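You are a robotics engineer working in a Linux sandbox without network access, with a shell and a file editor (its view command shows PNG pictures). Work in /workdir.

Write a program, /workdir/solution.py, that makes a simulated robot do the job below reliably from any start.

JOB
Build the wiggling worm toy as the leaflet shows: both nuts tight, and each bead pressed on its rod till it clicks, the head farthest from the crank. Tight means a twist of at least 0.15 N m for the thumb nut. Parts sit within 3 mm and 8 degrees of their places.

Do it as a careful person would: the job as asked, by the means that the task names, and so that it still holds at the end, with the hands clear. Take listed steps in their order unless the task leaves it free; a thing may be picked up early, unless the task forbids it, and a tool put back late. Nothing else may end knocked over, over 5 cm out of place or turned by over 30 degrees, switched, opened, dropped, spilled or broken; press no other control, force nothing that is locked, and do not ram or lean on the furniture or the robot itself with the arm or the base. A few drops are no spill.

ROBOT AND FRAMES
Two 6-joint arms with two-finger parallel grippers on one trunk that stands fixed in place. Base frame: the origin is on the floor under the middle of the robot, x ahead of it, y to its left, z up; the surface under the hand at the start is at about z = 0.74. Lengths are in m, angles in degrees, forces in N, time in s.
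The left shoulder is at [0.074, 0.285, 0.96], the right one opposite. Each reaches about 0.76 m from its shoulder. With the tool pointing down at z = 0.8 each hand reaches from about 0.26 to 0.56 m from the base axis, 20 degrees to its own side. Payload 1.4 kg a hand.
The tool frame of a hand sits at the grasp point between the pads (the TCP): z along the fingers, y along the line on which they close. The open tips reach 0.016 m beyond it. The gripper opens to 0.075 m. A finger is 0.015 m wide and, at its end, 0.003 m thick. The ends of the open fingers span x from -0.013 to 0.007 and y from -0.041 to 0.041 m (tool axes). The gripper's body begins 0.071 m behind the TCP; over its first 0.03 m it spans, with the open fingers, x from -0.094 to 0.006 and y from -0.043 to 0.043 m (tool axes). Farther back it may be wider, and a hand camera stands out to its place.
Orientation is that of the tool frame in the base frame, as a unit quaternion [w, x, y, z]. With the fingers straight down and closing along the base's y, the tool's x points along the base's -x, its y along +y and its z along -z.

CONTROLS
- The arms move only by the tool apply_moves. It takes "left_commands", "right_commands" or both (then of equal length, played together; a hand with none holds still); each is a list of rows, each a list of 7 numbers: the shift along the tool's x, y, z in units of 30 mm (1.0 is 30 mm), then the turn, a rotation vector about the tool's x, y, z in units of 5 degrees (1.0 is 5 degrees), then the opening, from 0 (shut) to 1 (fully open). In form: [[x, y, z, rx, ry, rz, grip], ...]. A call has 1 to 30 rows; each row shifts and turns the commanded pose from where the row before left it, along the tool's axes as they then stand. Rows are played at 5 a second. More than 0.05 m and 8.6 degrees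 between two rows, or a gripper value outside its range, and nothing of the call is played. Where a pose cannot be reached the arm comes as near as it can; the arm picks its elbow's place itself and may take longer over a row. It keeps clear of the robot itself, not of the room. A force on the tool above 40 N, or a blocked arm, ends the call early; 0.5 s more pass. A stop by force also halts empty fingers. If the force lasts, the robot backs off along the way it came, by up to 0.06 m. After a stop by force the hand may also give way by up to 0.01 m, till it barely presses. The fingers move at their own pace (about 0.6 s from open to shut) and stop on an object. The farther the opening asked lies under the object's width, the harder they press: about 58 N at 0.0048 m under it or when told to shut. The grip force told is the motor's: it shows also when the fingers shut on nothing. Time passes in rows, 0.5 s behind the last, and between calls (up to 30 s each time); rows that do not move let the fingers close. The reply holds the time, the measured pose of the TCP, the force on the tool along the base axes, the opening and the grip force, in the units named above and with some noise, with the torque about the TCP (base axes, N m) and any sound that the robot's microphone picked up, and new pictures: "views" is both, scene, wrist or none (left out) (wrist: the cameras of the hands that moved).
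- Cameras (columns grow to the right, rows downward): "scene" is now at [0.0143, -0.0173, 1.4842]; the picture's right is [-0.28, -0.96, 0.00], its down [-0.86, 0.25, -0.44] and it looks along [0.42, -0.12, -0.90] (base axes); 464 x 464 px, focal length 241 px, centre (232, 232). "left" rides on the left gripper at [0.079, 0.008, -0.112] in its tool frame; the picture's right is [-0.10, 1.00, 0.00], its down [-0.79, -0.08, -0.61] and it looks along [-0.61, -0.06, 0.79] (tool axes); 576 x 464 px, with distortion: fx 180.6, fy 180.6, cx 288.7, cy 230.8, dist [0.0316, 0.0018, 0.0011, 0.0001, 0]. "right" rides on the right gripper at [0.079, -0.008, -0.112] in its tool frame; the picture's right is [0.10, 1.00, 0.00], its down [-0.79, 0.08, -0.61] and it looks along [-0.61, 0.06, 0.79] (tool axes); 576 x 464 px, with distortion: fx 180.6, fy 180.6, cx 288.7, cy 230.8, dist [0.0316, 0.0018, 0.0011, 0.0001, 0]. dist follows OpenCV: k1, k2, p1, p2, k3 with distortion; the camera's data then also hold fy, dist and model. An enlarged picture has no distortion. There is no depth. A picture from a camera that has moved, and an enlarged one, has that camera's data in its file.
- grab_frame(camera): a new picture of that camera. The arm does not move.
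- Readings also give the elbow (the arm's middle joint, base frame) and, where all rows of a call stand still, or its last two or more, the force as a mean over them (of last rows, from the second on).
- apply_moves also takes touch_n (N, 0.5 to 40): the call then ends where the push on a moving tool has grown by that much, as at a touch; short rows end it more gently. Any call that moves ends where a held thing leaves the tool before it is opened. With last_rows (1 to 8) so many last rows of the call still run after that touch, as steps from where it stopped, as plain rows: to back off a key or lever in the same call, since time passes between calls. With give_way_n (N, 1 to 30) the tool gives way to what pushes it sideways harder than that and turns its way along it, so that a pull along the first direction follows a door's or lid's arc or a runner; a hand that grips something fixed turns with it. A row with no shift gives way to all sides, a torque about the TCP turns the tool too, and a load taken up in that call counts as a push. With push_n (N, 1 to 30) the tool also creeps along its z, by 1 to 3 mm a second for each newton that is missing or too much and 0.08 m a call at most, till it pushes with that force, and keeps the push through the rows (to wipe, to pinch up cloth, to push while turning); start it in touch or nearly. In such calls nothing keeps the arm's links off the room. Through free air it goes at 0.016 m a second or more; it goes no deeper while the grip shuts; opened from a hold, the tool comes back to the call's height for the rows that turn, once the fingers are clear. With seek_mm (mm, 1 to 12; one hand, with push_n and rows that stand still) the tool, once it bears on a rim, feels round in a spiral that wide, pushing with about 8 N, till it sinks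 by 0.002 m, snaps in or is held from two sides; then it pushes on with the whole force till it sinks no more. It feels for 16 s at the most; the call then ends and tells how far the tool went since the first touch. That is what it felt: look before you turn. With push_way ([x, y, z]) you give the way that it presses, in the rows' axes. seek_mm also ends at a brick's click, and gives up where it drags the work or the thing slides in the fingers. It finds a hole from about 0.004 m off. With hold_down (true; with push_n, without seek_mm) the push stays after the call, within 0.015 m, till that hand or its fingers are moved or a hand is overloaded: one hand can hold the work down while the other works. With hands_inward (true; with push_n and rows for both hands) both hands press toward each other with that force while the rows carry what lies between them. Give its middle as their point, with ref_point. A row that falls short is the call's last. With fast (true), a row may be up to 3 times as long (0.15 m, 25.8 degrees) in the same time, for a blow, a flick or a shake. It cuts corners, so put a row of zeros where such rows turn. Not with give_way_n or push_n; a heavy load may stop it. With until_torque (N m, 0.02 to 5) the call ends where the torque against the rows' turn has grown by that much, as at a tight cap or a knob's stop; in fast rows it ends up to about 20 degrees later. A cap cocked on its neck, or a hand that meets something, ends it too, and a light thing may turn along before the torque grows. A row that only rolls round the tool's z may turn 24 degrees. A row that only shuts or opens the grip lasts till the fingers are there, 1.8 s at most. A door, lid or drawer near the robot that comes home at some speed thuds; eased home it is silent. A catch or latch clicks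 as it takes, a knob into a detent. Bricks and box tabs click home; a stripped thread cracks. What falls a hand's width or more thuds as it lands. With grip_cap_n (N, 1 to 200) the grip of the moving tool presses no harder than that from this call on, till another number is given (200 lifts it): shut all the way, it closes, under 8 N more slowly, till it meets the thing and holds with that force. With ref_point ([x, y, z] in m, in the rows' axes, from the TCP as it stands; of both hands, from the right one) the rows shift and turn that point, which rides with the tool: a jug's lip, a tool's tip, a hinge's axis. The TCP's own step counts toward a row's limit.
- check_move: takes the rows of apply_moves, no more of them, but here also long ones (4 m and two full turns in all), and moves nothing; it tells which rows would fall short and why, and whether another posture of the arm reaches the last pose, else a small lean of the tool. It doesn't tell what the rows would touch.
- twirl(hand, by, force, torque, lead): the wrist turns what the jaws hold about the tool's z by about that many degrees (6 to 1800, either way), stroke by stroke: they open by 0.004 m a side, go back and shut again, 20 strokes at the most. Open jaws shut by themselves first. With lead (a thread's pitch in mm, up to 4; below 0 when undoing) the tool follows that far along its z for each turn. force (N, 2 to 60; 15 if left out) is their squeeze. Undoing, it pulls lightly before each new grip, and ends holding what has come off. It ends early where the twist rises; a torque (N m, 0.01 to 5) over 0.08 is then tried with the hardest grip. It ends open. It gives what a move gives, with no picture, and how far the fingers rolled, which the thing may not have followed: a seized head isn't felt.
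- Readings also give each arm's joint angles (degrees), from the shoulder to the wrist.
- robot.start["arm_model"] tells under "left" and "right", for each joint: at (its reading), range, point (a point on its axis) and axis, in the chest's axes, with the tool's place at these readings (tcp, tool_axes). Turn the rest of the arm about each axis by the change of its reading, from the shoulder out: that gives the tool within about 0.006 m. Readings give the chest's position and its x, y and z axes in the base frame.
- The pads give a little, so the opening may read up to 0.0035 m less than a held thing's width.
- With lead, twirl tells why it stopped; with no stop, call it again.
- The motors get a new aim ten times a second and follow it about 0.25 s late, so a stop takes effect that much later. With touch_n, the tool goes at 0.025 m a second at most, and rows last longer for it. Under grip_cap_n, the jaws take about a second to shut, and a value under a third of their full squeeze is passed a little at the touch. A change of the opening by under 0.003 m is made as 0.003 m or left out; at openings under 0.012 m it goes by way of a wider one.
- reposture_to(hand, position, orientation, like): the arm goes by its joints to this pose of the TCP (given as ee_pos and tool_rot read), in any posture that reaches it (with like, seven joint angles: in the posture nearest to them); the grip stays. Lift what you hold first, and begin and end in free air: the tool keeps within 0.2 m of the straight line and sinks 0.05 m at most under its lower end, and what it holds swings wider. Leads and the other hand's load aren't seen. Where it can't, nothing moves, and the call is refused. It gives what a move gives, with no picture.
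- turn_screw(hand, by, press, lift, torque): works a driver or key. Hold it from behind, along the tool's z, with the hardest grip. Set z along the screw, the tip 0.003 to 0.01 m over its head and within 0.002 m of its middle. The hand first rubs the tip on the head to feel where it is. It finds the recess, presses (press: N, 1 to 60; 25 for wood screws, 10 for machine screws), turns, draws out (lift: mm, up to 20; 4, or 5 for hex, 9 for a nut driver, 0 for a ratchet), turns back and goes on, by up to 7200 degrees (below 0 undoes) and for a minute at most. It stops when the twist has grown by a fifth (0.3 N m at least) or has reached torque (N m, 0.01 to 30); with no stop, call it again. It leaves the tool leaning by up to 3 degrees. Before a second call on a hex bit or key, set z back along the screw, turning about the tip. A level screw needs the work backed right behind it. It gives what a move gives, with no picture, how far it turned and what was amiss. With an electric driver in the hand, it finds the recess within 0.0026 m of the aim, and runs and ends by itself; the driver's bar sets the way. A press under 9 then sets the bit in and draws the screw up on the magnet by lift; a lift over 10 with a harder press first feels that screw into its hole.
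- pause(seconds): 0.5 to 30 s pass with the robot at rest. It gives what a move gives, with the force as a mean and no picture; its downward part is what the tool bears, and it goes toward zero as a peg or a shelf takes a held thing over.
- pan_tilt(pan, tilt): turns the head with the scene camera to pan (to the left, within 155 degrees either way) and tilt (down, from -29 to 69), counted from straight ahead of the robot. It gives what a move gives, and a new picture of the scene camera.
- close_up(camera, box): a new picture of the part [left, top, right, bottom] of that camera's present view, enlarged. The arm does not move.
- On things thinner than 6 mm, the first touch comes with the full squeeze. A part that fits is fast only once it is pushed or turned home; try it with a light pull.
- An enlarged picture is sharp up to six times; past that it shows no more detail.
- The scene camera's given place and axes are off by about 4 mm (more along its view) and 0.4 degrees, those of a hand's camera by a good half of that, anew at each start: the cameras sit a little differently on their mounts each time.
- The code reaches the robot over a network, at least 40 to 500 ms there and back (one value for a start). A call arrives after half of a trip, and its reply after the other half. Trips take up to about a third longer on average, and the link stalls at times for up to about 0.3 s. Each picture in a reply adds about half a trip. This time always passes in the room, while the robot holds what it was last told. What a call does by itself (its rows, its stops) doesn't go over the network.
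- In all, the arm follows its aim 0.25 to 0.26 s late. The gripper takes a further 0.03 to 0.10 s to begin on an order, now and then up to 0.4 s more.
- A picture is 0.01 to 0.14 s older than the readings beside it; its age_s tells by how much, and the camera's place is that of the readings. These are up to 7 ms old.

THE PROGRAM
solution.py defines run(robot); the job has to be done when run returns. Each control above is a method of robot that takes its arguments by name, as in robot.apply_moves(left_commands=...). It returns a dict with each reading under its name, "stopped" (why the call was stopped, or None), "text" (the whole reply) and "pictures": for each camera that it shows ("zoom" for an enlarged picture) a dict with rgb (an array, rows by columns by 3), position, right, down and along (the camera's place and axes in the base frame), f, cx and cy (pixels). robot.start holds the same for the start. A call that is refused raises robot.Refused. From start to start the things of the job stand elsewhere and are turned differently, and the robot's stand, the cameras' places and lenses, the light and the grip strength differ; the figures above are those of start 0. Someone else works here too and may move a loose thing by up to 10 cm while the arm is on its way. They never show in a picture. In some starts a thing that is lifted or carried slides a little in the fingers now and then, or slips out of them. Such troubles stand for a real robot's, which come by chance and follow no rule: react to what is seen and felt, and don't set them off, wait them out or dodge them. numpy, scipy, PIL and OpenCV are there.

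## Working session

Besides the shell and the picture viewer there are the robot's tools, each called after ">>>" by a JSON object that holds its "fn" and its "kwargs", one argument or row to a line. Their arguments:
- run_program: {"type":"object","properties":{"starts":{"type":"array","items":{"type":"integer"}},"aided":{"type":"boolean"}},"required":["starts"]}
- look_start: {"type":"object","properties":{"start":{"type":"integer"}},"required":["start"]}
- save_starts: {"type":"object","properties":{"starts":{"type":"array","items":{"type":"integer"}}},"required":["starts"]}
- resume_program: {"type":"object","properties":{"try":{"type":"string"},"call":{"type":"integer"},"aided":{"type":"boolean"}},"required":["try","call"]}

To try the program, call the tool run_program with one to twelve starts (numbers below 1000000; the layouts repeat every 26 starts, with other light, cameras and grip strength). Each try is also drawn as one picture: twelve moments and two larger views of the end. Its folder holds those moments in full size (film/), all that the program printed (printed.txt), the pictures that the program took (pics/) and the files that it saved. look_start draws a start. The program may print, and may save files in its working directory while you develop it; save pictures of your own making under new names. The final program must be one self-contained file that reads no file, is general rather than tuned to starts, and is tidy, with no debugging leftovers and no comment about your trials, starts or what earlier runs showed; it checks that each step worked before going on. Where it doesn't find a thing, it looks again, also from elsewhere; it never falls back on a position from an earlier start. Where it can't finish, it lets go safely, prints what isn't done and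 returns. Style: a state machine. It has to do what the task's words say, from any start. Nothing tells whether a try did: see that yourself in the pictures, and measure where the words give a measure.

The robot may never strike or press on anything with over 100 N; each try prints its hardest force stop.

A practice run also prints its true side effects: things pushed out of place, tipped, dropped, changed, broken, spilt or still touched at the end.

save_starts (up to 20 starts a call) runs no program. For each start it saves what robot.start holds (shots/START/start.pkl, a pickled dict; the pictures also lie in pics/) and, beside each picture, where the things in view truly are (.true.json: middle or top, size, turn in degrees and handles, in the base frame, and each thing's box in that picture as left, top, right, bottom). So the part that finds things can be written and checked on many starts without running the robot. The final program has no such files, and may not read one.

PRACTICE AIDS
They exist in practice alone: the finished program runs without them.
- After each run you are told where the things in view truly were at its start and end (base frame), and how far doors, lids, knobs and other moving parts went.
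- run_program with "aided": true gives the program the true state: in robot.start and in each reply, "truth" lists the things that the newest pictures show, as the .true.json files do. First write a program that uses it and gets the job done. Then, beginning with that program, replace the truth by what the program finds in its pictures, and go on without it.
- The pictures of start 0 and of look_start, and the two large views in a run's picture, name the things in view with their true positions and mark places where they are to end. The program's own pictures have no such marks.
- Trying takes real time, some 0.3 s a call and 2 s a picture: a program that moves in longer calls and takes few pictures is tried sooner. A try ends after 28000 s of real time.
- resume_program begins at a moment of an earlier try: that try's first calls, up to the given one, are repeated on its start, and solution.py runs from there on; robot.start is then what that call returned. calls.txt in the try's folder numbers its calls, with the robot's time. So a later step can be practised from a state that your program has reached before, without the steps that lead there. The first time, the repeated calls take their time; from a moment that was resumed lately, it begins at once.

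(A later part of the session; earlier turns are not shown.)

```bash
cd /workdir; sed -n 520,760p src/job.py
```

```text
        arm, bench, stroke, twists = self.arm, self.bench, self.stroke, [0.0, 0.0]
        self.tries["tighten", self.part] += 1
        for _ in range(10):
            self.watch_toy()
            arm.settle(stroke.pose(self.nut_grip(), stroke.high))
            self.grip_nut(HARDEST)
            self.watch_toy()
            yaw, first = stroke.high, heading(bench.toy)
            arm.push([stroke.pose(self.nut_grip(), yaw)] * 4, BEARING)
            while yaw > stroke.low:
                yaw -= 7 if len(twists) > 4 and max(twists[-3:]) < 0.12 else 3
                arm.push([stroke.pose(self.nut_grip(), yaw)], BEARING, wait=5)
                twists.append((arm.moment + np.cross(arm.tool.p - self.nut_grip(), arm.force))[2])
                most = np.mean(sorted(twists)[-2:])
                dragged = not bench.track_toy([self.toy_view()]) or wrap(first - heading(bench.toy)) > 1.0
                log("   twist", yaw, twists[-1], "dragged", wrap(first - heading(bench.toy)), "width", arm.width * 1e3, "hand", heading(arm.tool), arm.force, arm.reply[arm.side + "_gripper_force"], "true", truth_now(arm, self.nut_grip()))  # DEV
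                if most > 0.31 or dragged:
                    arm.push([arm.tool] * 4, 0)
                    self.let_go()
                    if self.sits(self.part) and most > 0.26 and self.slack() < 0.0015:
                        return self.step_done()
                    raise Hindered("the nut isn't tight yet")
            arm.push([arm.tool] * 4, 0)
            arm.grip(THICKNESS["nut"] + 0.011)
            self.sits(self.part)
            stroke.swing_back(self.nut_grip(), yaw)
        raise Hindered("the nut doesn't get tight")

    def bear_on(self, bead, forces, enough):
        """Bears down on a bead with one force after the other till a test says that it is enough.
        Tells whether the bead is at its place afterwards."""
        arm, tool = best_pose(self.arms, self.room(bead), *presses(bead.pose.p), STRADDLE, 0.02)
        if arm is None:
            raise Hindered("no hand can press the bead")
        self.use(arm)
        log("   press", arm.side, arm.angles(tool).round(), "pitch", np.degrees(np.arcsin(-tool.R[2, :2])))  # DEV
        arm.sounds, before = "", bead.pose.p
        arm.travel(self.room(), tool.shifted(0.015 * EZ), STRADDLE)
        self.sits(bead)
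        tool = tool.shifted(bead.pose.p - before)
        arm.settle(tool.shifted(0.003 * EZ), 0.001, [CRADLE], 3)
        arm.move(tool.shifted(-0.001 * EZ), 0.015, free=False)
        lead = 0 * EZ
        for force in forces:
            arm.push([tool.shifted((arm.tool.p - tool.p) * EZ + lead)] * 2, force, CRADLE, 1)
            off = arm.tool @ CRADLE - tool @ CRADLE
            lead = np.clip(lead - 0.5 * off, -0.003, 0.003) * (1, 1, 0)
            if enough() or norm(off[:2]) > 0.009 or off[2] < -0.018:
                break
        log("   pressed", force, tool.R.T @ off * 1e3, arm.force, arm.width * 1e3, arm.sounds)  # DEV
        arm.push([tool.shifted((arm.tool.p - tool.p) * EZ)] * 4, 0, CRADLE, 1)
        if arm.width > STRADDLE + 0.0025 or tool.p[2] - arm.tool.p[2] > 0.013:
            arm.grip(2 * BEAD_R + 0.008)  # fingers that have slid round the bead would draw its rod out
        arm.move(tool.shifted(0.02 * EZ), 0.04)
        self.bench.track_cams(self.watch_toy())
        return self.sits(bead)

    def press(self):
        """Presses a bead on its rod, harder and harder, till it clicks."""
        bench, bead, rod = self.bench, self.part, self.bench.fitted("rod", self.part.place)
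        sits, clicked = self.bear_on(bead, (4, *range(8, 35, 2)), lambda: self.arm.heard_snap), self.arm.heard_snap
        if not (sits or self.view_place(bead.kind, bead.place) and self.sits(bead)):
            bench.parts.remove(bead)
            if not self.sits(rod):
                bench.parts.remove(rod)
                self.todo.insert(0, ("rod", rod.place))
            raise Hindered("the bead isn't on its rod")
        if not clicked:
            if self.try_again(("press", bead.place), 2):
                raise Hindered("the bead doesn't click")
            self.flaws.append(f"no click was heard from the bead on rod {bead.place + 1}")
        return self.step_done()

    # ---- ending
    def offset(self, part, views):
        """How far a bead sways, nothing for another part that sits, or None if it isn't seen at its place.
        Where the head's views don't show it there, a hand looks."""
        bench = self.bench
        if not (bench.confirm(views, part) and bench.is_home(part)):
            if not (self.view_place(part.kind, part.place) and self.sits(part)):
                return None
            views = [self.arm.zoom(part.pose.p, ZOOM[part.kind])]
        return norm(bench.sway(views, part)) if part.kind in BEADS else 0.0

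    def inspect(self):
        """With the hands clear, sees whether the camshaft stands as it did, the head looks ahead and all parts sit."""
        bench, parts = self.bench, [self.bench.fitted(*step) for step in STEPS]
        self.park(*self.arms)
        views = [self.head.zoom(bench.toy @ mm(0, y, 90), 0.24) for y in (-70, 70)]
        bench.track_toy(views)
        bench.track_cams(views)
        bench.confirm(views, parts[-1])
        face = pose_by_eyes(views[1], parts[-1].pose.p)
        self.gaze = heading(bench.toy.inv() @ face) if face else 180
        log("   inspect phase", bench.phase, "face", self.gaze, "toy", (bench.site.inv() @ bench.toy).p * 1e3, heading(bench.site.inv() @ bench.toy))  # DEV
        dbg("inspect", views, toy=bench.toy, pts=[p.pose.p for p in bench.parts])  # DEV
        if abs(bench.phase) > 12 and self.try_again("align", 8):
            return State.ALIGN
        if abs(self.gaze) > 4.5 and self.try_again("face", 4):
            return State.FACE
        offsets = {part: self.offset(part, views) for part in parts}
        log("   offsets", vec(*(offsets[p] or -0.001 for p in sorted(parts[12:], key=lambda p: p.place))) * 1e3)  # DEV
        self.leaning = sorted((part for part in parts if (offsets[part] or 0) > 0.78 * SWAY), key=lambda part: part.place)
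        if any(offsets[bead] > 0.88 * SWAY for bead in self.leaning) and self.try_again("straighten", 10):
            return State.STRAIGHTEN
        self.park(*self.arms)
        flaws = self.flaws + ["the head isn't seen to look ahead"] * int(abs(self.gaze) > 8)
        flaws += [f"the {NAMES[part.kind].format(part.place + 1)} isn't seen at its place"
                  for part, offset in offsets.items() if offset is None or offset > SWAY]
        print("Not sure to be done: " + "; ".join(flaws) if flaws else "The toy is built.")
        return State.DONE

    def align(self):
        """Turns the camshaft back, where pressing has turned it, by bearing on a bead whose cam stands aside."""
        bench, side = self.bench, np.sign(self.bench.phase)
        sixths = max(int((abs(bench.phase) - 12) // 60), 0)

        def enough():
            bench.track_cams([self.arm.look(), self.toy_view()])
            return wrap(side * bench.phase - 60 * sixths) < 7

        self.bear_on(next(part for part in bench.parts if part.kind in BEADS and part.place == 3 + side * (1 - sixths)),
                     (4, *range(8, 30)), enough)
        return State.INSPECT

    def face(self):
        """Turns the head with its rod, stroke by stroke, till the eyes look ahead."""
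        bench, head, width = self.bench, self.bench.fitted("head", 0), 2 * BEAD_R + 0.008
        self.reach_round(head, head.pose.p, width, 60)
        arm, stroke, span = self.arm, self.stroke, self.stroke.high - self.stroke.low
        for k in range(24):
            views = self.watch_toy() + [arm.zoom(head.pose.p, ZOOM["head"])]
            bench.confirm(views, head)
            face, expected = pose_by_eyes(views[2], head.pose.p), self.gaze
            self.gaze = heading(bench.toy.inv() @ face) if face else expected
            log("   face", bool(face), self.gaze)  # DEV
            if abs(self.gaze) < 2.5:
                break
            sprung_back = np.clip(wrap(self.gaze - expected), -6, 6) if k else 0
            start, end = (stroke.low + stroke.high + np.clip(self.gaze + sprung_back, -span, span) * vec(1, -1)) / 2
            self.gaze += end - start
            arm.move(backed(stroke.pose(head.pose.p, start), LIFT))
            arm.settle(stroke.pose(head.pose.p, start), 0.0012, tries=3)
            arm.grip(0, 15)
            stroke.sweep(head.pose.p, start, end)
            arm.grip(width)
            arm.move(backed(stroke.pose(head.pose.p, end), LIFT))
        return State.INSPECT

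    def straighten(self):
        """Swings a leaning rod upright about its hole, by its bead. As the rod falls back within the hole's play,
        it is swung a little farther: toward its cam's middle, and away from where it has leaned."""
        bench, bead, width = self.bench, self.leaning.pop(0), 2 * BEAD_R + 0.01

        def swung(tool, middle):
            hole = bench.toy @ vec(0, ROD_Y[bead.place], BAR_TOP - BAR_HALF[2])
            beyond = 0.08 * cam_middles(bench.phase)[bead.place, 0] - 0.12 * self.sways[bead]
            return tool.turned(swing(middle - hole, bench.toy.R @ vec(beyond, 0, middle[2] - hole[2])), hole)

        tools, costs = bead_grips(bead.pose.p)
        costs += np.minimum(*(arm.strain(swung(tools, bead.pose.p)) for arm in self.arms))
        arm, tool = best_pose(self.arms, self.room(bead), tools, costs, width, LIFT)
        if arm is None:
            raise Hindered("no hand can grip the bead")
        self.use(arm)
        log("   straighten", bead.place, arm.side, arm.angles(tool).round())  # DEV
        arm.travel(self.room(), backed(tool, LIFT), width)
        views = self.watch_toy()[1:] + [arm.zoom(bead.pose.p, ZOOM[bead.kind])]
        self.sways[bead] = 0.6 * self.sways[bead] + bench.sway(views, bead) @ bench.toy.R[:, 0]
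        tool = tool.shifted(bead.pose.p - tool @ PAD)
        arm.move(tool, 0.04)
        arm.look()
        if arm.settle(tool, 0.0006) < 0.002:
            arm.grip(0, 10)
            held, lead = (arm.tool.inv() @ bead.pose.p) * (1, 0, 1), 0.001 * EZ
            upright = swung(arm.tool, arm.tool @ held)
            arm.move(upright.shifted(lead), 0.006, free=False)
            arm.look()
            for _ in range(2):
                miss = (upright @ held - arm.tool @ held) * (1, 1, 0)
                log("   led", miss * 1e3, np.degrees(rotvec(arm.tool.R @ upright.R.T)), arm.width * 1e3)  # DEV
                if norm(miss) > 0.0007:
                    lead = lead + 0.6 * miss
                    arm.move(upright.shifted(lead), free=False)
            arm.grip(width)
        arm.move(backed(arm.tool, LIFT))
        return State.STRAIGHTEN if self.leaning else State.INSPECT

    def recover(self):
        """After a slip or a hindrance: frees the hand and takes up the work again."""
        arm = self.arm
        if not self.bench or not all(hand.is_calibrated for hand in self.arms):
            return State.SURVEY if self.try_again("survey", 2) else State.GIVE_UP
        if self.plan and self.part:
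            self.part.bad_grips.append(self.plan.tool.R)
        if arm.has_lost_load:
            log("   slipped at", self.bench.toy.inv() @ arm.load.p * 1e3)  # DEV
            arm.held.pose = arm.load
            self.bench.parts.remove(arm.held)
            arm.held = None
            dbg("slipped", [arm.look(), self.toy_view()], toy=self.bench.toy, pose=self.part.pose)  # DEV
        if arm.held and self.plan.is_home and self.try_again(("go on", self.part), 3 if arm.held.kind == "card" else 1):
            return State.INSERT
        if arm.held:
            spot = arm.held.kind in ROUND_KINDS and nearest_rest(arm, self.bench, self.plan.goal.R)
            self.plan = self.plan._replace(goal=spot or self.plan.tool @ self.plan.in_hand, is_home=False)
            return State.SET_DOWN if self.try_again("set down", 4) else State.GIVE_UP
        if not self.try_again("troubles", MOST_TROUBLES):
            return State.GIVE_UP
        if arm.opening == 0:
            self.let_go()
        self.park(*self.arms)
        self.bench.track_toy([self.toy_view()])
        return State.CHOOSE

    def give_up(self):
        """Tells what isn't done, lowers a held part on to what is under it and draws the hands back."""
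        print("Not done:", ", ".join(NAMES[kind].format(place + 1) for kind, place in self.todo) or "the last check")
        arm = self.arm
        if arm.held and not arm.has_lost_load:
            way = stacked(arm.tool.shifted(-drop * EZ) for drop in np.arange(0, 0.4, 0.002))
            arm.move(way[np.argmax(arm.gaps(self.room(), way) < 0.001)], 0.04, free=False)
            self.let_go()
        arm.held = None
        self.park(*self.arms)
        return State.DONE


def run(robot):
    if dev_run(robot):  # DEV
        return  # DEV
    Job(robot).run()
```

```bash
cd /workdir; cat src/arm.py; ls tools; ls runs | tail -30; df -h /workdir | tail -1
```

```text
# ---------------------------------------------------------------- an arm
JAWS, HARDEST = 0.075, 200  # widest opening, and the cap (N) that doesn't limit the grip
PAD = mm(0, 0, 9.5)  # middle of the fingertips' pads in the tool's axes
# A finger's edges and the balls that fill it, with y counted from its pad; then the balls of the rest of the hand.
FINGER_BACK = np.array([(6.5, 2.73, 15), (6.5, 7.39, -11), (6.5, 16.23, -32)]) / 1000
FINGER_FACE = np.array([(6.5, 0, 16), (-5, 0.07, 16), (-13, -0.18, 6.6), (-30, 0.87, -11.5)]) / 1000
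FINGER_BALLS = np.array([(4.7, 1.3, 14.2, 1.9), (-3.5, 1.3, 14.2, 1.9), (4, 1.8, 7, 2.6), (-3, 1.8, 7, 2.6),
                         (-10, 1.8, 6, 2.6), (3, 2.7, -2, 3.5), (-7, 2.7, -2, 3.5), (-18, 2.7, -3, 3.5),
                         (2, 3.5, -12, 5), (-11, 3.5, -12, 5), (-26, 3.5, -13, 5), (0, 6, -25, 8), (-18, 6, -25, 8),
                         (-38, 5, -24, 8), (-3, 9, -43, 12), (-26, 9, -43, 12), (-52, 6, -37, 12), (-76, 4, -45, 13),
                         (-8, 6, -63, 15), (-42, 6, -63, 15), (-76, 4, -63, 15)]) / 1000
HAND_BALLS = np.array([(x, y, -90, 27) for x in (-16, -44, -72) for y in (-21, 21)]
                      + [(x, y, -82, 12) for x in (-3, -85) for y in (-34, 34)]
                      + [(-44, 0, -125, 38), (-44, 0, -166, 42), (25, 0, -125, 16), (55, 0, -125, 16),
                         (86, -8, -121, 24), (86, 8, -121, 24)]) / 1000


def finger_outline(width):
    rows = [edge(a, b, n) for line, counts in ((FINGER_BACK, (12, 12)), (FINGER_FACE, (5, 6, 12)))
            for a, b, n in zip(line, line[1:], counts)] + [edge(mm(6.5, 0.5, 16), mm(6.5, 2.1, 16), 4)]
    rows = np.vstack(rows) + np.r_[width / 2 * EY, 0, 0, 0]
    return np.vstack([rows, rows * (1, -1, 1, 1, -1, 1)])


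def hand_balls(width):
    finger = FINGER_BALLS + (0, width / 2, 0, 0)
    return np.vstack([finger, finger * (1, -1, 1, 1), HAND_BALLS])


def hanging(y):
    """Axes of a hand that closes along y and points down as steeply as it then can."""
    z = unit(y[2] * y - EZ)
    return np.c_[np.cross(y, z), y, z]


def backed(tool, height):
    """A hand's pose drawn upward along the faces of its pads."""
    way = EZ - tool.R[..., 2:, 1] * tool.R[..., 1]
    return tool.shifted(height * way / (np.linalg.norm(way, axis=-1, keepdims=True) + 1e-9))


def eased(n):
    return 0.5 - 0.5 * np.cos(np.pi * np.arange(1, n + 1) / n)


class Slipped(Exception):
    """The held part has left the fingers."""


class Hindered(Exception):
    """A step can't go on as planned."""


class Arm:
    """An arm, moved by where its hand truly is. The motors' readings are off by joint offsets, by sag under
    the arm's weight and by play; a Kalman filter learns these from what the hand's camera sees of the mat."""
    LAG = vec(0.15, 0.27, 0.19, 0.16, 0.18, 0.2)  # degrees by which friction makes each joint trail its aim
    PLAY = vec(0.12, 0.1, 0.1, 0.15, 0.15, 0.2)
    PRIOR = np.r_[PLAY, [3.0] * 6, 0.2, 0.2, 1.0, 1.0, 0.008, 0.008, 0.002]
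    STIFFNESS = vec(80, 80, 80, 10, 10, 10)
    MASSES = vec(1.47, 0.98, 0.47, 0.4, 0.6)

    def __init__(self, robot, side):
        self.robot, self.side = robot, side
        self.chain, self.camera = Chain(side), Camera(robot, side)
        self.errors, self.doubt = np.zeros(len(self.PRIOR)), np.diag(self.PRIOR ** 2)
        self.read(robot.start)
        self.aim, self.lag, self.strive, self.opening = self.chain.pose(self.q), np.zeros(6), np.zeros(6), JAWS
        self.told_mount = self.mount = self.aim.inv() @ self.camera.first.told
        self.mat, self.fixes, self.fixed_at, self.fingers_seen = None, 0, self.q, 0.0
        self.held, self.in_hand, self.sounds = None, None, ""
        self.rest = Pose(tool_axes(-15 * self.chain.sign, 26), (0.30, -0.37 * self.chain.sign, 1.07))

    # ---- where the hand is
    def read(self, reply):
        w, x, y, z = reply[self.side + "_tool_rot"]
        self.q = self.chain.solve(Pose(Rotation.from_quat([x, y, z, w]).as_matrix(), reply[self.side + "_ee_pos"]))[0]
        self.force = vec(*reply.get(self.side + "_mean force", reply[self.side + "_wrist_force"]))
        self.moment = vec(*reply[self.side + "_moment"])
        self.width = reply[self.side + "_gripper_width"]
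        self.reply = reply

    def error_terms(self, q):
        """How the filter's angle errors add to the joint angles in a posture."""
        points, axes, tool = self.chain.joints(q)
        middles = np.concatenate([(points[..., 1:5, :] + points[..., 2:, :]) / 2, tool @ [mm(-44, 0, -90)]], -2)
        moment = self.MASSES @ ((middles[..., None, :, :] - points[..., None, :]) * np.triu(np.ones((6, 6)))[:, 1:, None])
        torque = 9.81 * (axes[..., 1] * moment[..., 0] - axes[..., 0] * moment[..., 1])
        each = np.broadcast_to(np.eye(6), torque.shape + (6,))
        return np.concatenate([each, each, (each * torque[..., None])[..., 1:5]], -1)

    def true_pose(self, q):
        return self.chain.pose(q + self.error_terms(q) @ self.errors[:-3]).shifted(self.errors[-3:])

    def angles(self, T):
        """The readings at which the hand truly has a pose."""
        q = true = self.chain.solve(T.shifted(-self.errors[-3:]))[0]
        for _ in range(2):
            q = true - self.error_terms(q) @ self.errors[:-3]
        return q

    def shift_base(self, shift):
        self.errors[6] += self.chain.sign * heading(shift)
        self.errors[-3:] = shift @ (self.chain.base + self.errors[-3:]) - self.chain.base

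    @property
    def tool(self):
        return self.true_pose(self.q)

    @property
    def load(self):
        """Pose of the held part."""
        return self.tool @ self.in_hand

    @property
    def is_calibrated(self):
        return self.fixes >= 3 and self.fingers_seen > 0.45

    @property
    def has_lost_load(self):
        return bool(self.held) and self.width < 0.45 * THICKNESS[self.held.kind]

    @property
    def heard_snap(self):
        return "snap" in self.sounds or "click" in self.sounds

    def picture(self, way, focal):
        view = self.camera.view(way, focal)
        self.q = self.chain.solve(view.told @ self.told_mount.inv())[0]
        view.pose = self.mount
        finger = np.vstack([FINGER_BACK, FINGER_FACE, mm(6.5, 0, -60), mm(6.5, 22, -60), mm(-70, 0, -40)])
        for piece in ((0, 1, 3, 4, 5), (1, 2, 5, 6, 7, 8, 9)):
            for s in (1, -1):
                view.block((finger[list(piece)] + self.width / 2 * EY) * (1, s, 1))
        view.pose = self.tool @ self.mount
        return view

    def zoom(self, point, size):
        """An enlarged picture that shows about size (m) round a point."""
        way = (self.tool @ self.mount).inv() @ point
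        return self.picture(way, self.camera.first.h * max(way[2], 0.05) / size)

    def sensitivity(self):
        """How the camera's pose (shift, turn) changes with the filter's errors."""
        terms = self.error_terms(self.q)
        points, axes, tool = self.chain.joints(self.q + terms @ self.errors[:-3])
        return np.c_[np.radians(np.vstack([np.cross(axes, tool @ self.mount.p - points).T, axes.T])) @ terms, np.eye(6, 3)]

    def learn(self, pose, info):
        """Corrects the errors by a measured pose of the camera."""
        noise, before = 1.5 * np.linalg.inv(info) + np.diag([0.00008 ** 2] * 3 + [0.0003 ** 2] * 3), self.errors
        for _ in range(3):
            H, guess = self.sensitivity(), self.tool @ self.mount
            gain = self.doubt @ H.T @ np.linalg.inv(H @ self.doubt @ H.T + noise)
            self.errors = before + gain @ (np.r_[pose.p - guess.p, rotvec(pose.R @ guess.R.T)] + H @ (self.errors - before))
        self.doubt, self.fixes = self.doubt - gain @ H @ self.doubt, self.fixes + 1

    def forget_play(self):
        """What is known of the joints' play fades as the arm moves."""
        fade = np.r_[[0.7 * np.exp(-norm(self.q - self.fixed_at) / 20)] * 6, np.ones(len(self.PRIOR) - 6)]
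        self.errors, self.fixed_at = self.errors * fade, self.q
        self.doubt = self.doubt * np.outer(fade, fade) + np.diag((1 - fade ** 2) * self.PRIOR ** 2)

    def look(self):
        """A wide picture, with which the hand's pose is corrected if it shows enough of the mat."""
        view = self.picture(vec(0, -0.52, 1), 320)
        self.forget_play()
        H = self.sensitivity()[:3]
        spread = min(0.007 + np.sqrt(np.trace(H @ self.doubt @ H.T)), 0.02)
        found = fit_grid([view], self.mat, view.pose, spread, 8.0 if self.fixes < 3 else 3.0)
        view.located = found is not None and view.pose.gap(found[0])[0] < 2.2 * spread
        before = self.tool  # DEV
        if view.located:
            self.learn(*found)
            log("   look", self.side, (self.tool.p - before.p) * 1e3, np.degrees(rotvec(self.tool.R @ before.R.T)), vec(*fit_grid.last))  # DEV
        else:  # DEV
            log("   look", self.side, "no grid", found and view.pose.gap(found[0]), vec(*fit_grid.last))  # DEV
        view.pose = self.tool @ self.mount
        return view

    def find_fingers(self):
        """Corrects the camera's place on the hand by where it sees the fingertips."""
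        views = []
        for width in (0.022, 0.06):
            self.grip(width)
            views.append(self.picture(vec(0, 0.07, 1), 650))
            views[-1].pose, views[-1].width = self.told_mount, self.width

        def shape(x, view):
            rows = finger_outline(view.width) + np.r_[x, 0, 0, 0]
            return rows, np.ones(len(rows), bool)

        def dark(view):
            on = [(0.0065, s * (view.width / 2 + 0.006), z) for s in (-1, 1) for z in mm(-20, -25, -30)]
            return (view.val < 1.35 * np.median(view.sample(view.project(on), view.val)) + 0.03) & (view.sat < 0.33)

        fit = max((Fit(views, shape, y * EY, [0.01] * 3, mm(4, 3, 2, 1, 0.5, 0.3), dark) for y in mm(-4, 0, 4)),
                  key=lambda f: f.share)
        log("fingers", self.side, fit.x * 1e3, fit.share)  # DEV
        if fit.share > max(self.fingers_seen, 0.45):
            self.mount, self.fingers_seen = self.told_mount.shifted(-fit.x), fit.share

    # ---- what the arm can do
    def strain(self, T):
        """How awkward poses are for the arm: 0 at best, infinite where they are out of reach."""
        q, spare = self.chain.solve(T.shifted(-self.errors[-3:]))
        q = q - self.errors[6:12]
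        margin = np.minimum(q - self.chain.LOW, self.chain.HIGH - q).min(-1)
        cost = 4 / np.maximum(margin, 2) + ((q[..., 4] - 90) / 70) ** 2 + (q[..., 5] / 130) ** 2
        aloft = np.min((T @ HAND_BALLS[:, :3])[..., 2] - HAND_BALLS[:, 3], -1) > MAT_Z + 0.006
        return np.where((spare > 0.002) & (margin > 2) & aloft, cost + 0.003 / np.maximum(spare, 0.002), np.inf)

    def clearance(self, room, T, width, load=np.empty((0, 4))):
        """Least gaps between the room and the arm at poses, with balls that it carries (tool axes).
        The robot keeps well off its own trunk, by where it reads the hand to be."""
        q, hand = self.angles(T), hand_balls(width)
        arm = np.concatenate([moved_balls(T, np.vstack([hand, load])), self.chain.forearm(self.chain.solve(T)[0])], 1)
        off_trunk = Room().clearance(moved_balls(self.chain.pose(q), hand), 0.03)
        return np.minimum(room.clearance(arm), np.maximum(off_trunk - 0.01, 0.35 * off_trunk) - min(room.margin, 0))

    def effort(self, room, T, width, rise):
        """How awkward and how cramped it is to come down to poses from a rise above them."""
        cost, gap = (self.strain(T) + self.strain(backed(T, rise))) / 2, np.full(len(T.p), 0.02)
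        for h in (0, 0.003, rise / 2, rise):
            live = np.isfinite(cost) & (gap > 0.002)
            if live.any():
                gap[live] = np.minimum(gap[live], self.clearance(room, backed(T[live], h), width) + 0.002 * (h == 0))
        return np.where(gap > 0.002, cost + 0.003 / np.maximum(gap, 0.002) - 0.15, np.inf)

    def bulk(self):
        """Balls that fill the arm as it stands."""
        points = self.chain.joints(self.q)[0]
        links = np.vstack([np.linspace(a, b, 8) for a, b in zip(points[1:4], points[2:5])])
        return np.vstack([moved_balls(self.tool, hand_balls(self.width)), np.c_[links, np.full(len(links), 0.045)],
                          self.chain.forearm(self.q)])

    def gaps(self, room, T):
        """Least gaps to the room at poses, with the fingers as they are and with what they hold."""
        load = moved_balls(self.in_hand, self.held.balls()) if self.held else np.empty((0, 4))
        return self.clearance(room, T, self.width, load)

    # ---- moving
    def send(self, aims, **options):
        """Plays one row for each aim. Tells whether all were played."""
        for first in range(0, len(aims), 30):
            rows = []
            for aim in aims[first:first + 30]:
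                step, self.aim = self.aim.inv() @ aim, aim
                rows.append([*map(float, step.p / 0.03), *map(float, np.degrees(rotvec(step.R)) / 5),
                             float(np.clip(self.opening / JAWS, 0, 1))])
            self.read(self.robot.apply_moves(**{self.side + "_commands": rows}, **options))
            self.sounds += str(self.reply.get("heard", ""))
            stopped = self.reply["stopped"] or "out of reach" in self.reply["text"]
            if stopped:
                self.aim, self.lag, self.strive = self.chain.pose(self.q), np.zeros(6), np.zeros(6)
            if self.has_lost_load:
                raise Slipped("the part has slipped from the fingers")
            if stopped:
                return False
        return True

    def follow(self, postures, free=True, wait=1, strive=np.zeros(6), **options):
        """Goes through joint angles, each aimed at so that friction brings the joints to rest on them, and
        by strive beyond. In free air, where the arm comes to rest also tells where the motors' aim is."""
        aims, last, before = [], self.q, self.strive
        for k, q in enumerate(postures):
            self.lag, last = np.clip(self.lag + 1.5 * (q - last), -self.LAG, self.LAG), q
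            self.strive = before + (strive - before) * min((k + 1) / min(len(postures), 4), 1)
            start, aim = aims[-1] if aims else self.aim, self.chain.pose(q + self.lag + self.strive)
            n = int(max(vec(*start.gap(aim)) / (0.048, 8.3))) + 1
            aims += [start.towards(aim, (i + 1) / n) for i in range(n)]
        played = self.send(aims + aims[-1:] * wait, **options)
        if played and free:
            seen = self.chain.pose(self.q + self.lag)
            self.aim = self.aim.towards(seen, min(0.45 + self.aim.gap(seen)[0] / 0.008, 1))
        return played

    def move(self, T, speed=0.06, **options):
        """Goes straight to a pose."""
        start = self.tool
        n = int(max(vec(*start.gap(T)) / (0.2 * speed, 4))) + 1
        return self.follow(self.angles(stacked(start.towards(T, (k + 1) / n) for k in range(n))), **options)

    def settle(self, T, within=0.0009, points=(PAD,), tries=4):
        """Corrects the hand's pose till some points (tool axes) are close to where they belong.
        Tells how far off they stay."""
        before = np.inf
        for k in range(tries + 1):
            miss = np.linalg.norm((self.tool @ points - T @ points) * (1, 1, 0.5), axis=1).max()
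            if miss < within or miss > max(0.003, 0.7 * before) or k == tries:
                return miss
            before = miss
            self.move(T)

    def push(self, poses, force, point=PAD, wait=2, **options):
        """Goes through poses, aiming beyond them by as much as the soft joints need to bear down with a
        force at a point (tool axes)."""
        postures = [self.angles(T) for T in poses]
        torque = self.chain.jacobian(postures[-1]).T @ np.r_[-force * EZ, np.cross(poses[-1].R @ point, -force * EZ)]
        return self.follow(postures, False, wait, np.degrees(torque / self.STIFFNESS), **options)

    def raised(self, q, height, part=1.0):
        """A posture with the hand lifted part of the way to a height, and drawn in as far as that needs."""
        low = self.true_pose(q)
        high, inward = low.shifted(part * max(height - low.p[2], 0) * EZ), unit((self.chain.base - low.p) * (1, 1, 0))
        near = stacked(high.shifted(d * inward) for d in np.arange(0, 0.2, 0.005))
        reached = np.isfinite(self.strain(near))
        return self.angles(near[np.argmax(reached)] if reached.any() else low)

    def ways_to(self, T):
        """Chains of postures that lead to a pose, each with the margin that it should keep: first straight or
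        raised ones, then those in which the joints take turns."""
        first, last, lower = self.q, self.angles(T), min(self.tool.p[2], T.p[2])
        parts, slants = (0.33, 0.67, 1), ((0, 0), (0.25, 0), (0, 0.25), (0.25, 0.25))
        for margin, height, (up, down) in itertools.product((0.009, 0.003), lower + np.arange(0, 0.3, 0.025), slants):
            yield margin, ([first] + [self.raised(first + up * t * (last - first), height, t) for t in parts]
                           + [self.raised(last + down * t * (first - last), height, t) for t in parts[::-1]] + [last])
        for k, draw in enumerate(np.random.default_rng(0).uniform(0, 1, (300, 12))):
            middle = self.raised(first + draw[:6] * (last - first) + 30 * draw[6] * vec(0, 1, -1, 0, 0, 0), lower + 0.3 * draw[7])
            aside = np.r_[10 * draw[9:] - 5, 0, 0, 0] * (k % 2)
            above = [self.raised(q + aside, self.true_pose(q).p[2] + 0.06 * draw[8]) for q in (first, last)]
            yield 0.009 - 2e-5 * k, [first, above[0], middle, above[1], last]

    def route(self, room, T):
        """Joint angles along a clear way to a pose, or None."""
        ends = stacked([self.tool, T])
        at_ends = self.gaps(room, ends) - 0.0015
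        for margin, stops in self.ways_to(T):
            dense = np.vstack([np.linspace(a, b, 2 + int(norm(b - a) / 10)) for a, b in zip(stops, stops[1:])])
            poses = list(self.chain.pose(dense))
            rows = np.cumsum([0] + [max(vec(*a.gap(b)) / (0.024, 5.2)) + 1e-6 for a, b in zip(poses, poses[1:])])

            def along(parts):
                return np.array([np.interp(parts * rows[-1], rows, column) for column in dense.T]).T

            way = self.true_pose(along(np.linspace(0, 1, int(5 * rows[-1]) + 3)))
            far = np.linalg.norm(way.p[:, None] - ends.p, axis=2)
            need = np.min(at_ends + 0.1 * far + np.clip(-at_ends, 0, 0.5 * far), 1, initial=margin)
            if np.all(self.gaps(room, way) > need):
                return along(eased(int(rows[-1]) + 3))
        return None

    def rise_clear(self, room):
        """Draws the hand straight up out of anything that it or its load is close to."""
        rises = stacked(backed(self.tool, height) for height in np.arange(0, 0.08, 0.004))
        gaps = np.where(np.isfinite(self.strain(rises)), self.gaps(room, rises), -1)
        k = np.argmax(gaps > 0.002)
        if k and gaps[:k].min() > gaps[0] - 0.01:
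            log("   RISE", k * 4, gaps[0] * 1e3)  # DEV
            self.move(backed(rises[k], 0.004), 0.04)

    def travel(self, room, T, opening=None):
        """Goes to a pose by a clear way. The fingers close to a given opening before that, or open to it after."""
        self.rise_clear(room)
        if opening and opening < self.opening:
            self.grip(opening)
        way = self.route(room, T)
        if way is None:  # DEV
            log("   NO ROUTE", self.side, self.tool.p, T.p, self.gaps(room, stacked([self.tool, T])) * 1e3)  # DEV
        if way is None or not self.follow(way, wait=2) or self.tool.gap(T)[0] > 0.015:
            raise Hindered(f"the {self.side} arm can't get where it has to")
        if opening and opening > self.opening:
            self.grip(opening)

    def grip(self, width, force=HARDEST):
        self.opening = width
        self.send([self.aim] * 2, grip_cap_n=force)


class Head:
    """The scene camera. Its pose is corrected by the mat's grid."""

    def __init__(self, robot, arms):
        self.robot, self.arms, self.camera, self.pose = robot, arms, Camera(robot, "scene"), None

    def turn(self, pan, tilt):
        self.pose = View(self.robot.pan_tilt(pan=float(pan), tilt=float(tilt))["pictures"]["scene"]).told

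    def zoom(self, point, size):
        way = self.pose.inv() @ point
        return self.place(self.camera.view(way, self.camera.first.h * way[2] / size))

    def locate(self, views, mat):
        """Fits the camera to the mat's grid, sharing the mismatch between the two. Gives the mat's pose, or None."""
        found = fit_grid(views, mat, self.pose, 0.01, 0.5)
        if found is None:
            return None
        shift, along = self.pose.p - found[0].p, found[0].R[:, 2]
        shift = (shift - 0.8 * along * shift[2] / along[2]) * (1, 1, 0)
        self.pose = found[0].shifted(shift)
        for view in views:
            self.place(view)
        return mat.shifted(shift)

    def follow_mat(self, view):
        """All places are reckoned from the mat: where a view shows that it has slid, the robot counts as moved."""
        mat = self.arms[0].mat
        found = fit_grid([view], mat, self.pose, 0.008, 1.0)
        if found is None:
            return
        (pose, info), ways = found, np.c_[np.eye(6, 2), np.r_[np.cross(EZ, self.pose.p - mat.p), EZ]]
        seen = np.r_[pose.p - self.pose.p, rotvec(pose.R @ self.pose.R.T)]
        x, y, yaw = np.linalg.solve(ways.T @ info @ ways, ways.T @ info @ seen)
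        if 0.0007 < np.hypot(x, y) + 0.15 * abs(yaw) < 0.025:
            log("   MAT", x * 1e3, y * 1e3, np.degrees(yaw), vec(*fit_grid.last))  # DEV
            shift = Pose().turned(rot(yaw * EZ), mat.p).shifted(vec(x, y, 0))
            view.pose = self.pose = shift @ self.pose
            for arm in self.arms:
                arm.shift_base(shift)

    def place(self, view):
        """Gives a view the camera's pose and marks what the arms hide in it."""
        view.pose = self.pose
        view.blocked[:] = 0
        balls = np.vstack([arm.bulk() for arm in self.arms])
        balls = balls[(self.pose.inv() @ balls[:, :3])[:, 2] > 0.1]
        for (u, v), r in zip(view.project(balls[:, :3]), view.scale(balls[:, :3]) * (balls[:, 3] + 0.003)):
            cv2.circle(view.blocked, (int(u), int(v)), int(r), 1.0, -1)
        return view
build.py
d.py
drift.py
e1.py
ed.py
kin0.py
l1
lg
lib.py
looks.py
mont.py
names.py
s1.py
s2.py
s3.py
s4.py
s5.py
s6.py
show.py
sites.pkl
slides.py
steps.py
sv.py
sw.py
t.py
t1.py
t10.py
t11.py
t12.py
t13.py
t14.py
t2.py
t3.py
t4.py
t5.py
t6.py
t7.py
t8.py
t9.py
t_find.py
t_plan.py
t_rest.py
t_str.py
truths.py
tw2.py
twists.py
v.py
039_start165
039_start172
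039_start173
039_start174
039_start181
040_start185
040_start189
040_start192
040_start193
040_start194
040_start195
040_start196
040_start197
040_start201
040_start202
040_start203
040_start204
041_start208
041_start209
041_start210
041_start212
041_start214
041_start216
041_start217
041_start224
041_start225
041_start226
041_start231
041_start232
042_start209
/dev/vda        252G   23G   59G  29% /
```

```bash
cd /workdir; cat exp/e42.py; cat runs/042_start209/log.txt | cut -c1-170 | head -70; cat tools/v.py | head -80; ls runs/041_start209 runs/041_start209/pics | head -20
```

```text
def _screw(self):
    bench, nut, width = self.bench, self.part, THICKNESS["nut"] + 0.011
    self.reach_round(nut, self.nut_grip(), width, 120)
    arm, stroke = self.arm, self.stroke
    self.sits(nut)
    arm.move(stroke.pose(self.nut_grip(), stroke.high), 0.04)

    def note(tag):
        p, f = self.nut_grip(), arm.force
        h = arm.tool @ PAD - p
        self.watch_toy()
        log("   NOTE", tag, "moved", (self.nut_grip() - p)[:2] * 1e3, "hand", h * 1e3, (arm.tool @ PAD - self.nut_grip()) * 1e3, "F", f, arm.width * 1e3)
    for k in range(6):
        note("start")
        self.grip_nut(6)
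        note("grip")
        p = self.nut_grip()
        if k < 3:
            stroke.sweep(p, stroke.high, stroke.low, until_torque=0.15)
            note("sweep")
        else:
            for a in range(stroke.high, stroke.low, -30):
                stroke.sweep(p, a, a - 30, until_torque=0.15)
                note(f"sweep{a - 30}")
        arm.grip(width)
        note("open")
        self.sits(nut)
        stroke.swing_back(self.nut_grip(), stroke.low)
    return State.DONE


Job.screw = _screw
[144 0] CHOOSE [('nut', 0)]
[144 0] SCREW 
[144 0]    stroke left (28, -90, 30)
[145 174]    RISE 56 -1000.0
[150 183]    look left [-3.68 -0.76  1.19] [-0.13  0.71  0.02] [471.     1.     0.16  97.   374.  ]
[150 183]    toy bar [-0.37  0.87] 0.091 0.83 293
[151 183]    seen nut [ 0.24  0.36 -0.33] [0.   0.   0.78] 0.952 217 sw 0.688
[151 183]    placed nut 0 [-1.01 -0.59  6.3 ] 0.0
[154 186]    look left [4.35 4.05 0.56] [ 0.16 -0.24  0.35] [528.     1.     0.11 125.   402.  ]
[154 186]    toy bar [-0.07 -0.03] 0.11 0.751 259
[154 186]    NOTE start moved [-0.35 -0.03] hand [-1.9   0.46 -2.62] [ 3.85  4.92 -2.62] F [ 2.2 -1.4 -0.5] 36.2
[157 189]    look left [0.91 0.86 0.64] [-0.04  0.03  0.14] [497.     1.     0.12 118.   379.  ]
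[157 189]    toy bar [-0.25  0.91] 0.077 0.772 271
[157 189]    NOTE grip moved [-0.44  0.91] hand [ 5.25  4.65 -2.7 ] [ 5.43  3.13 -2.27] F [ 0.22  0.23 -0.06] 25.0
[160 194]    look left [-2.82 -2.54  0.87] [-0.2  -0.48 -0.09] [2087.      1.      0.22  983.   1104.  ]
[160 194]    toy bar [-3.86  3.3 ] 1.166 0.866 401
[160 194]    NOTE sweep moved [-6.83  3.28] hand [-2.67 -0.13 -3.63] [-0.59 -8.48 -3.41] F [-2.7  0.6 -0.2] 25.0
[163 196]    look left [-1.   -0.97  0.34] [ 0.02 -0.04 -0.05] [2095.      1.      0.22 1001.   1094.  ]
[163 196]    toy bar [0.02 0.01] 0.016 0.879 443
[163 196]    NOTE open moved [-0.02  0.  ] hand [ 1.03 -9.11 -1.31] [ 0.78 -8.93 -1.07] F [-2.5   0.75 -0.81] 35.8
[165 196]    look left [-0.75 -0.78  0.2 ] [ 0.02  0.   -0.03] [2111.      1.      0.22 1008.   1103.  ]
[165 196]    toy bar [-0.01  0.  ] 0.013 0.875 441
[166 196]    seen nut [ 0.38  0.85 -0.33] [ 0.    0.   -1.35] 0.947 143 sw 0.084
[166 196]    placed nut 0 [-0.61  0.25  5.97] 0.0
[169 202]    look left [5.59 4.72 1.65] [-0.12 -0.37  0.39] [452.     1.     0.09 116.   336.  ]
[169 202]    toy bar [1.13 0.3 ] -0.396 0.751 265
[169 202]    NOTE start moved [2.13 0.34] hand [ 0.22 -1.86  2.17] [5.23 5.42 3.4 ] F [-1.8  0.4  0.1] 35.8
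[172 204]    look left [1.37 1.33 0.27] [-0.08 -0.01  0.15] [448.    1.    0.1 111.  337. ]
[172 204]    toy bar [-0.14  0.55] -0.033 0.665 238
[172 204]    NOTE grip moved [-0.06  0.55] hand [6.19 4.53 0.7 ] [5.9  3.96 0.76] F [0.25 0.03 0.72] 25.0
[175 209]    look left [-2.73 -3.05  0.68] [ 0.07  0.13 -0.15] [2090.      1.      0.22  994.   1096.  ]
[175 209]    toy bar [-2.13  0.42] 0.87 0.893 426
[175 209]    NOTE sweep moved [-4.35  0.35] hand [ 2.67 -2.57 -0.7 ] [-0.58 -9.3  -1.06] F [-4.2  1.6 -0.3] 25.0
[178 211]    look left [-1.04 -0.78  0.38] [ 0.05  0.06 -0.04] [2048.      1.      0.21  983.   1065.  ]
[178 211]    toy bar [-0.02  0.01] 0.005 0.884 413
[178 211]    NOTE open moved [-0.03  0.01] hand [-2.17 -7.36 -0.41] [-2.04 -6.88 -0.38] F [-3.13  1.01 -0.4 ] 35.8
[180 211]    look left [-0.77 -0.73  0.24] [ 0.03  0.04 -0.03] [2058.      1.      0.22  984.   1074.  ]
[180 211]    toy bar [-0. -0.] 0.007 0.884 413
[181 211]    seen nut [ 0.04 -0.01 -0.45] [0.   0.   0.49] 0.92 138 sw 0.219
[181 211]    placed nut 0 [-0.57  0.23  5.52] 0.0
[184 217]    look left [4.76 4.11 1.56] [ 0.05 -0.41  0.23] [463.     1.     0.08 110.   351.  ]
[184 217]    toy bar [1.17 0.32] -0.45 0.746 265
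[184 217]    NOTE start moved [2.31 0.38] hand [ 1.37  1.55 -1.11] [ 5.71  7.69 -0.42] F [ 0.  -0.1  0.1] 35.8
[187 219]    look left [1.56 1.47 0.19] [-0.12  0.    0.17] [457.     1.     0.08 116.   341.  ]
[187 219]    toy bar [-0.2   1.04] 0.1 0.699 248
[187 219]    NOTE grip moved [-0.48  1.03] hand [ 6.67  6.08 -1.01] [ 7.01  4.82 -1.01] F [-0.57  0.95  0.29] 24.6
[190 225]    look left [-1.89 -2.04  0.14] [ 0.07  0.18 -0.05] [2069.      1.      0.22  990.   1079.  ]
[190 225]    toy bar [-4.97  1.72] 1.751 0.872 381
[190 225]    NOTE sweep moved [-9.46  1.45] hand [-3.27 -3.93 -1.22] [ -0.73 -10.36  -2.51] F [ 0.8 -1.5  0.3] 24.6
[193 227]    look left [-0.53 -0.42  0.08] [ 0.03  0.04 -0.03] [2001.      1.      0.22  964.   1037.  ]
[193 227]    toy bar [-0.   -0.03] 0.003 0.886 412
[193 227]    NOTE open moved [-0.01 -0.03] hand [ -0.01 -10.07  -2.83] [ 0.18 -9.42 -2.76] F [ 0.06 -0.63  0.23] 35.5
[195 227]    look left [-0.5  -0.49  0.05] [ 0.02  0.04 -0.02] [2013.      1.      0.22  951.   1062.  ]
[195 227]    toy bar [-0.04 -0.  ] -0.004 0.884 412
[196 227]    seen nut [ 0.04  0.6  -0.06] [ 0.    0.   -1.21] 0.949 148 sw -0.086
[196 227]    placed nut 0 [-0.5   0.83  5.46] 0.0
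[199 233]    look left [4.47 4.07 1.67] [ 0.01 -0.45  0.42] [555.     0.97   0.15 165.   376.  ]
[199 233]    toy bar [0.36 0.16] -0.243 0.746 273
[199 233]    NOTE start moved [0.97 0.21] hand [-1.34 -1.73 -0.79] [3.15 4.03 0.64] F [-2.1  1.8 -0.2] 35.5
[202 235]    look left [1.41 1.21 0.44] [-0.08 -0.1   0.14] [547.     0.97   0.06 160.   370.  ]
[202 235]    toy bar [-0.21  0.59] 0.187 0.672 246
[202 235]    NOTE grip moved [-0.72  0.56] hand [ 3.58  3.57 -0.6 ] [ 4.01  2.87 -0.62] F [-1.47  1.87 -0.12] 24.6
[205 238]    look left [2.76 2.19 0.41] [ 0.02 -0.2   0.22] [1084.      0.99    0.18  464.    610.  ]
[205 238]    toy bar [-1.59 -0.06] 0.596 0.917 376
[205 238]    NOTE sweep0 moved [-3.1  -0.22] hand [ 3.97  0.8  -1.03] [ 6.03  0.11 -2.26] F [ 2.2 -2.7 -0.4] 24.6
[208 240]    look left [1.4  0.77 0.71] [-0.   -0.03  0.13] [1595.      1.      0.23  570.   1025.  ]
[208 240]    toy bar [-0.28  0.16] 0.084 0.874 525
[208 240]    NOTE sweep-30 moved [-0.5   0.13] hand [ 6.1  -2.16 -2.46] [ 5.29 -3.46 -2.4 ] F [ 2.7 -2.9  0.7] 24.6
[211 242]    look left [0.57 0.   0.99] [-0.07 -0.12  0.06] [2098.      1.      0.22 1081.   1017.  ]
[211 242]    toy bar [-0.89  1.86] 0.249 0.885 324
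import sys,glob,pickle
sys.path.insert(0,'/workdir/tools')
from lib import *
from d import mont,draw
def views(run,pat):
    f=sorted(glob.glob(f'/workdir/runs/{run}/dbg/*{pat}*.pkl'))[0]
    V,extra=pickle.load(open(f,'rb')); out=[]
    for v in V:
        im=cv2.imdecode(v['jpg'],1)[...,::-1].copy()
        w=View(dict(rgb=im,f=v['f'],cx=v['c'][0]+.5,cy=v['c'][1]+.5,right=v['R'][:,0],down=v['R'][:,1],along=v['R'][:,2],position=v['p']))
        w.blocked=np.unpackbits(v['blocked'])[:w.h*w.w].reshape(w.h,w.w).astype(np.float32); out.append(w)
    return out,{k:Pose(*v) if isinstance(v,tuple) else v for k,v in extra.items()}
from d import load
import json
SITES=pickle.load(open('/workdir/tools/sites.pkl','rb'))
def survey(s):
    out=[]
    for d in load(f'007_start{s}'):
        if d['tag'] in('finger',''): continue
        v=View(d); v.pose=Pose(*d['pose']); v.tag=d['tag']; out.append(v)
    return out
def truth(s):
    T={}
    for f in glob.glob(f'/workdir/shots/{s}/pics/*.true.json'):
        J=json.load(open(f)); J=J if isinstance(J,list) else J.get('things',J)
        for t in J: T[t['name'],tuple(t['centre'])]=t
    return list(T.values())
def fake_arms():
    A=[]
    for side in('left','right'):
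        a=Arm.__new__(Arm); a.side=side; a.chain=Chain(side); a.errors=np.zeros(19); a.q=vec(0,10,100,60,90,0); a.mount=Pose(None,(.079,0,-.112)); A.append(a)
    return A
def describe(p):
    if not p: return '-'
    G=p.goal@p.in_hand.inv(); f=lambda T:np.degrees(np.arcsin(-T.R[2,0]))
    return f"{p.arm.side[0]}{p.cost:.1f}/{f(G):.0f}"+(f"l{np.degrees(np.arcsin(abs(p.tool.R[2,1]))):.0f}" if abs(p.tool.R[2,1])>.03 else '')
import lib
def ck(run,n):
    class U(pickle.Unpickler):
        def persistent_load(s,i): return None
        def find_class(s,m,n): return getattr(lib,n) if hasattr(lib,n) and not m.startswith(('numpy','collections','builtins')) else super().find_class(m,n)
    return U(open(f'/workdir/runs/{run}/ck/{n}.pkl','rb')).load()
import os
def allviews(run,pat):
    out=[]
    for f in sorted(glob.glob(f'/workdir/runs/{run}/dbg/*{pat}*.pkl')):
        V,e=views(run,os.path.basename(f)[:-4]); V[0].c0=e['pose'].p; V[0].toy=e['toy']; out.append(V[0])
    return out
def bench_at(run,n):
    c=[int(os.path.basename(f)[:-4]) for f in glob.glob(f'/workdir/runs/{run}/ck/*.pkl')]
    return ck(run,max(k for k in c if k<=n)).bench
Bench.leeway=0.0
runs/041_start209:
calls.txt
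ck
dbg
film
film.png
log.txt
pics
printed.txt
solution.py

runs/041_start209/pics:
000_left.json
000_left.png
000_right.json
000_right.png
000_scene.json
000_scene.png
004_scene.json
004_scene.png
```

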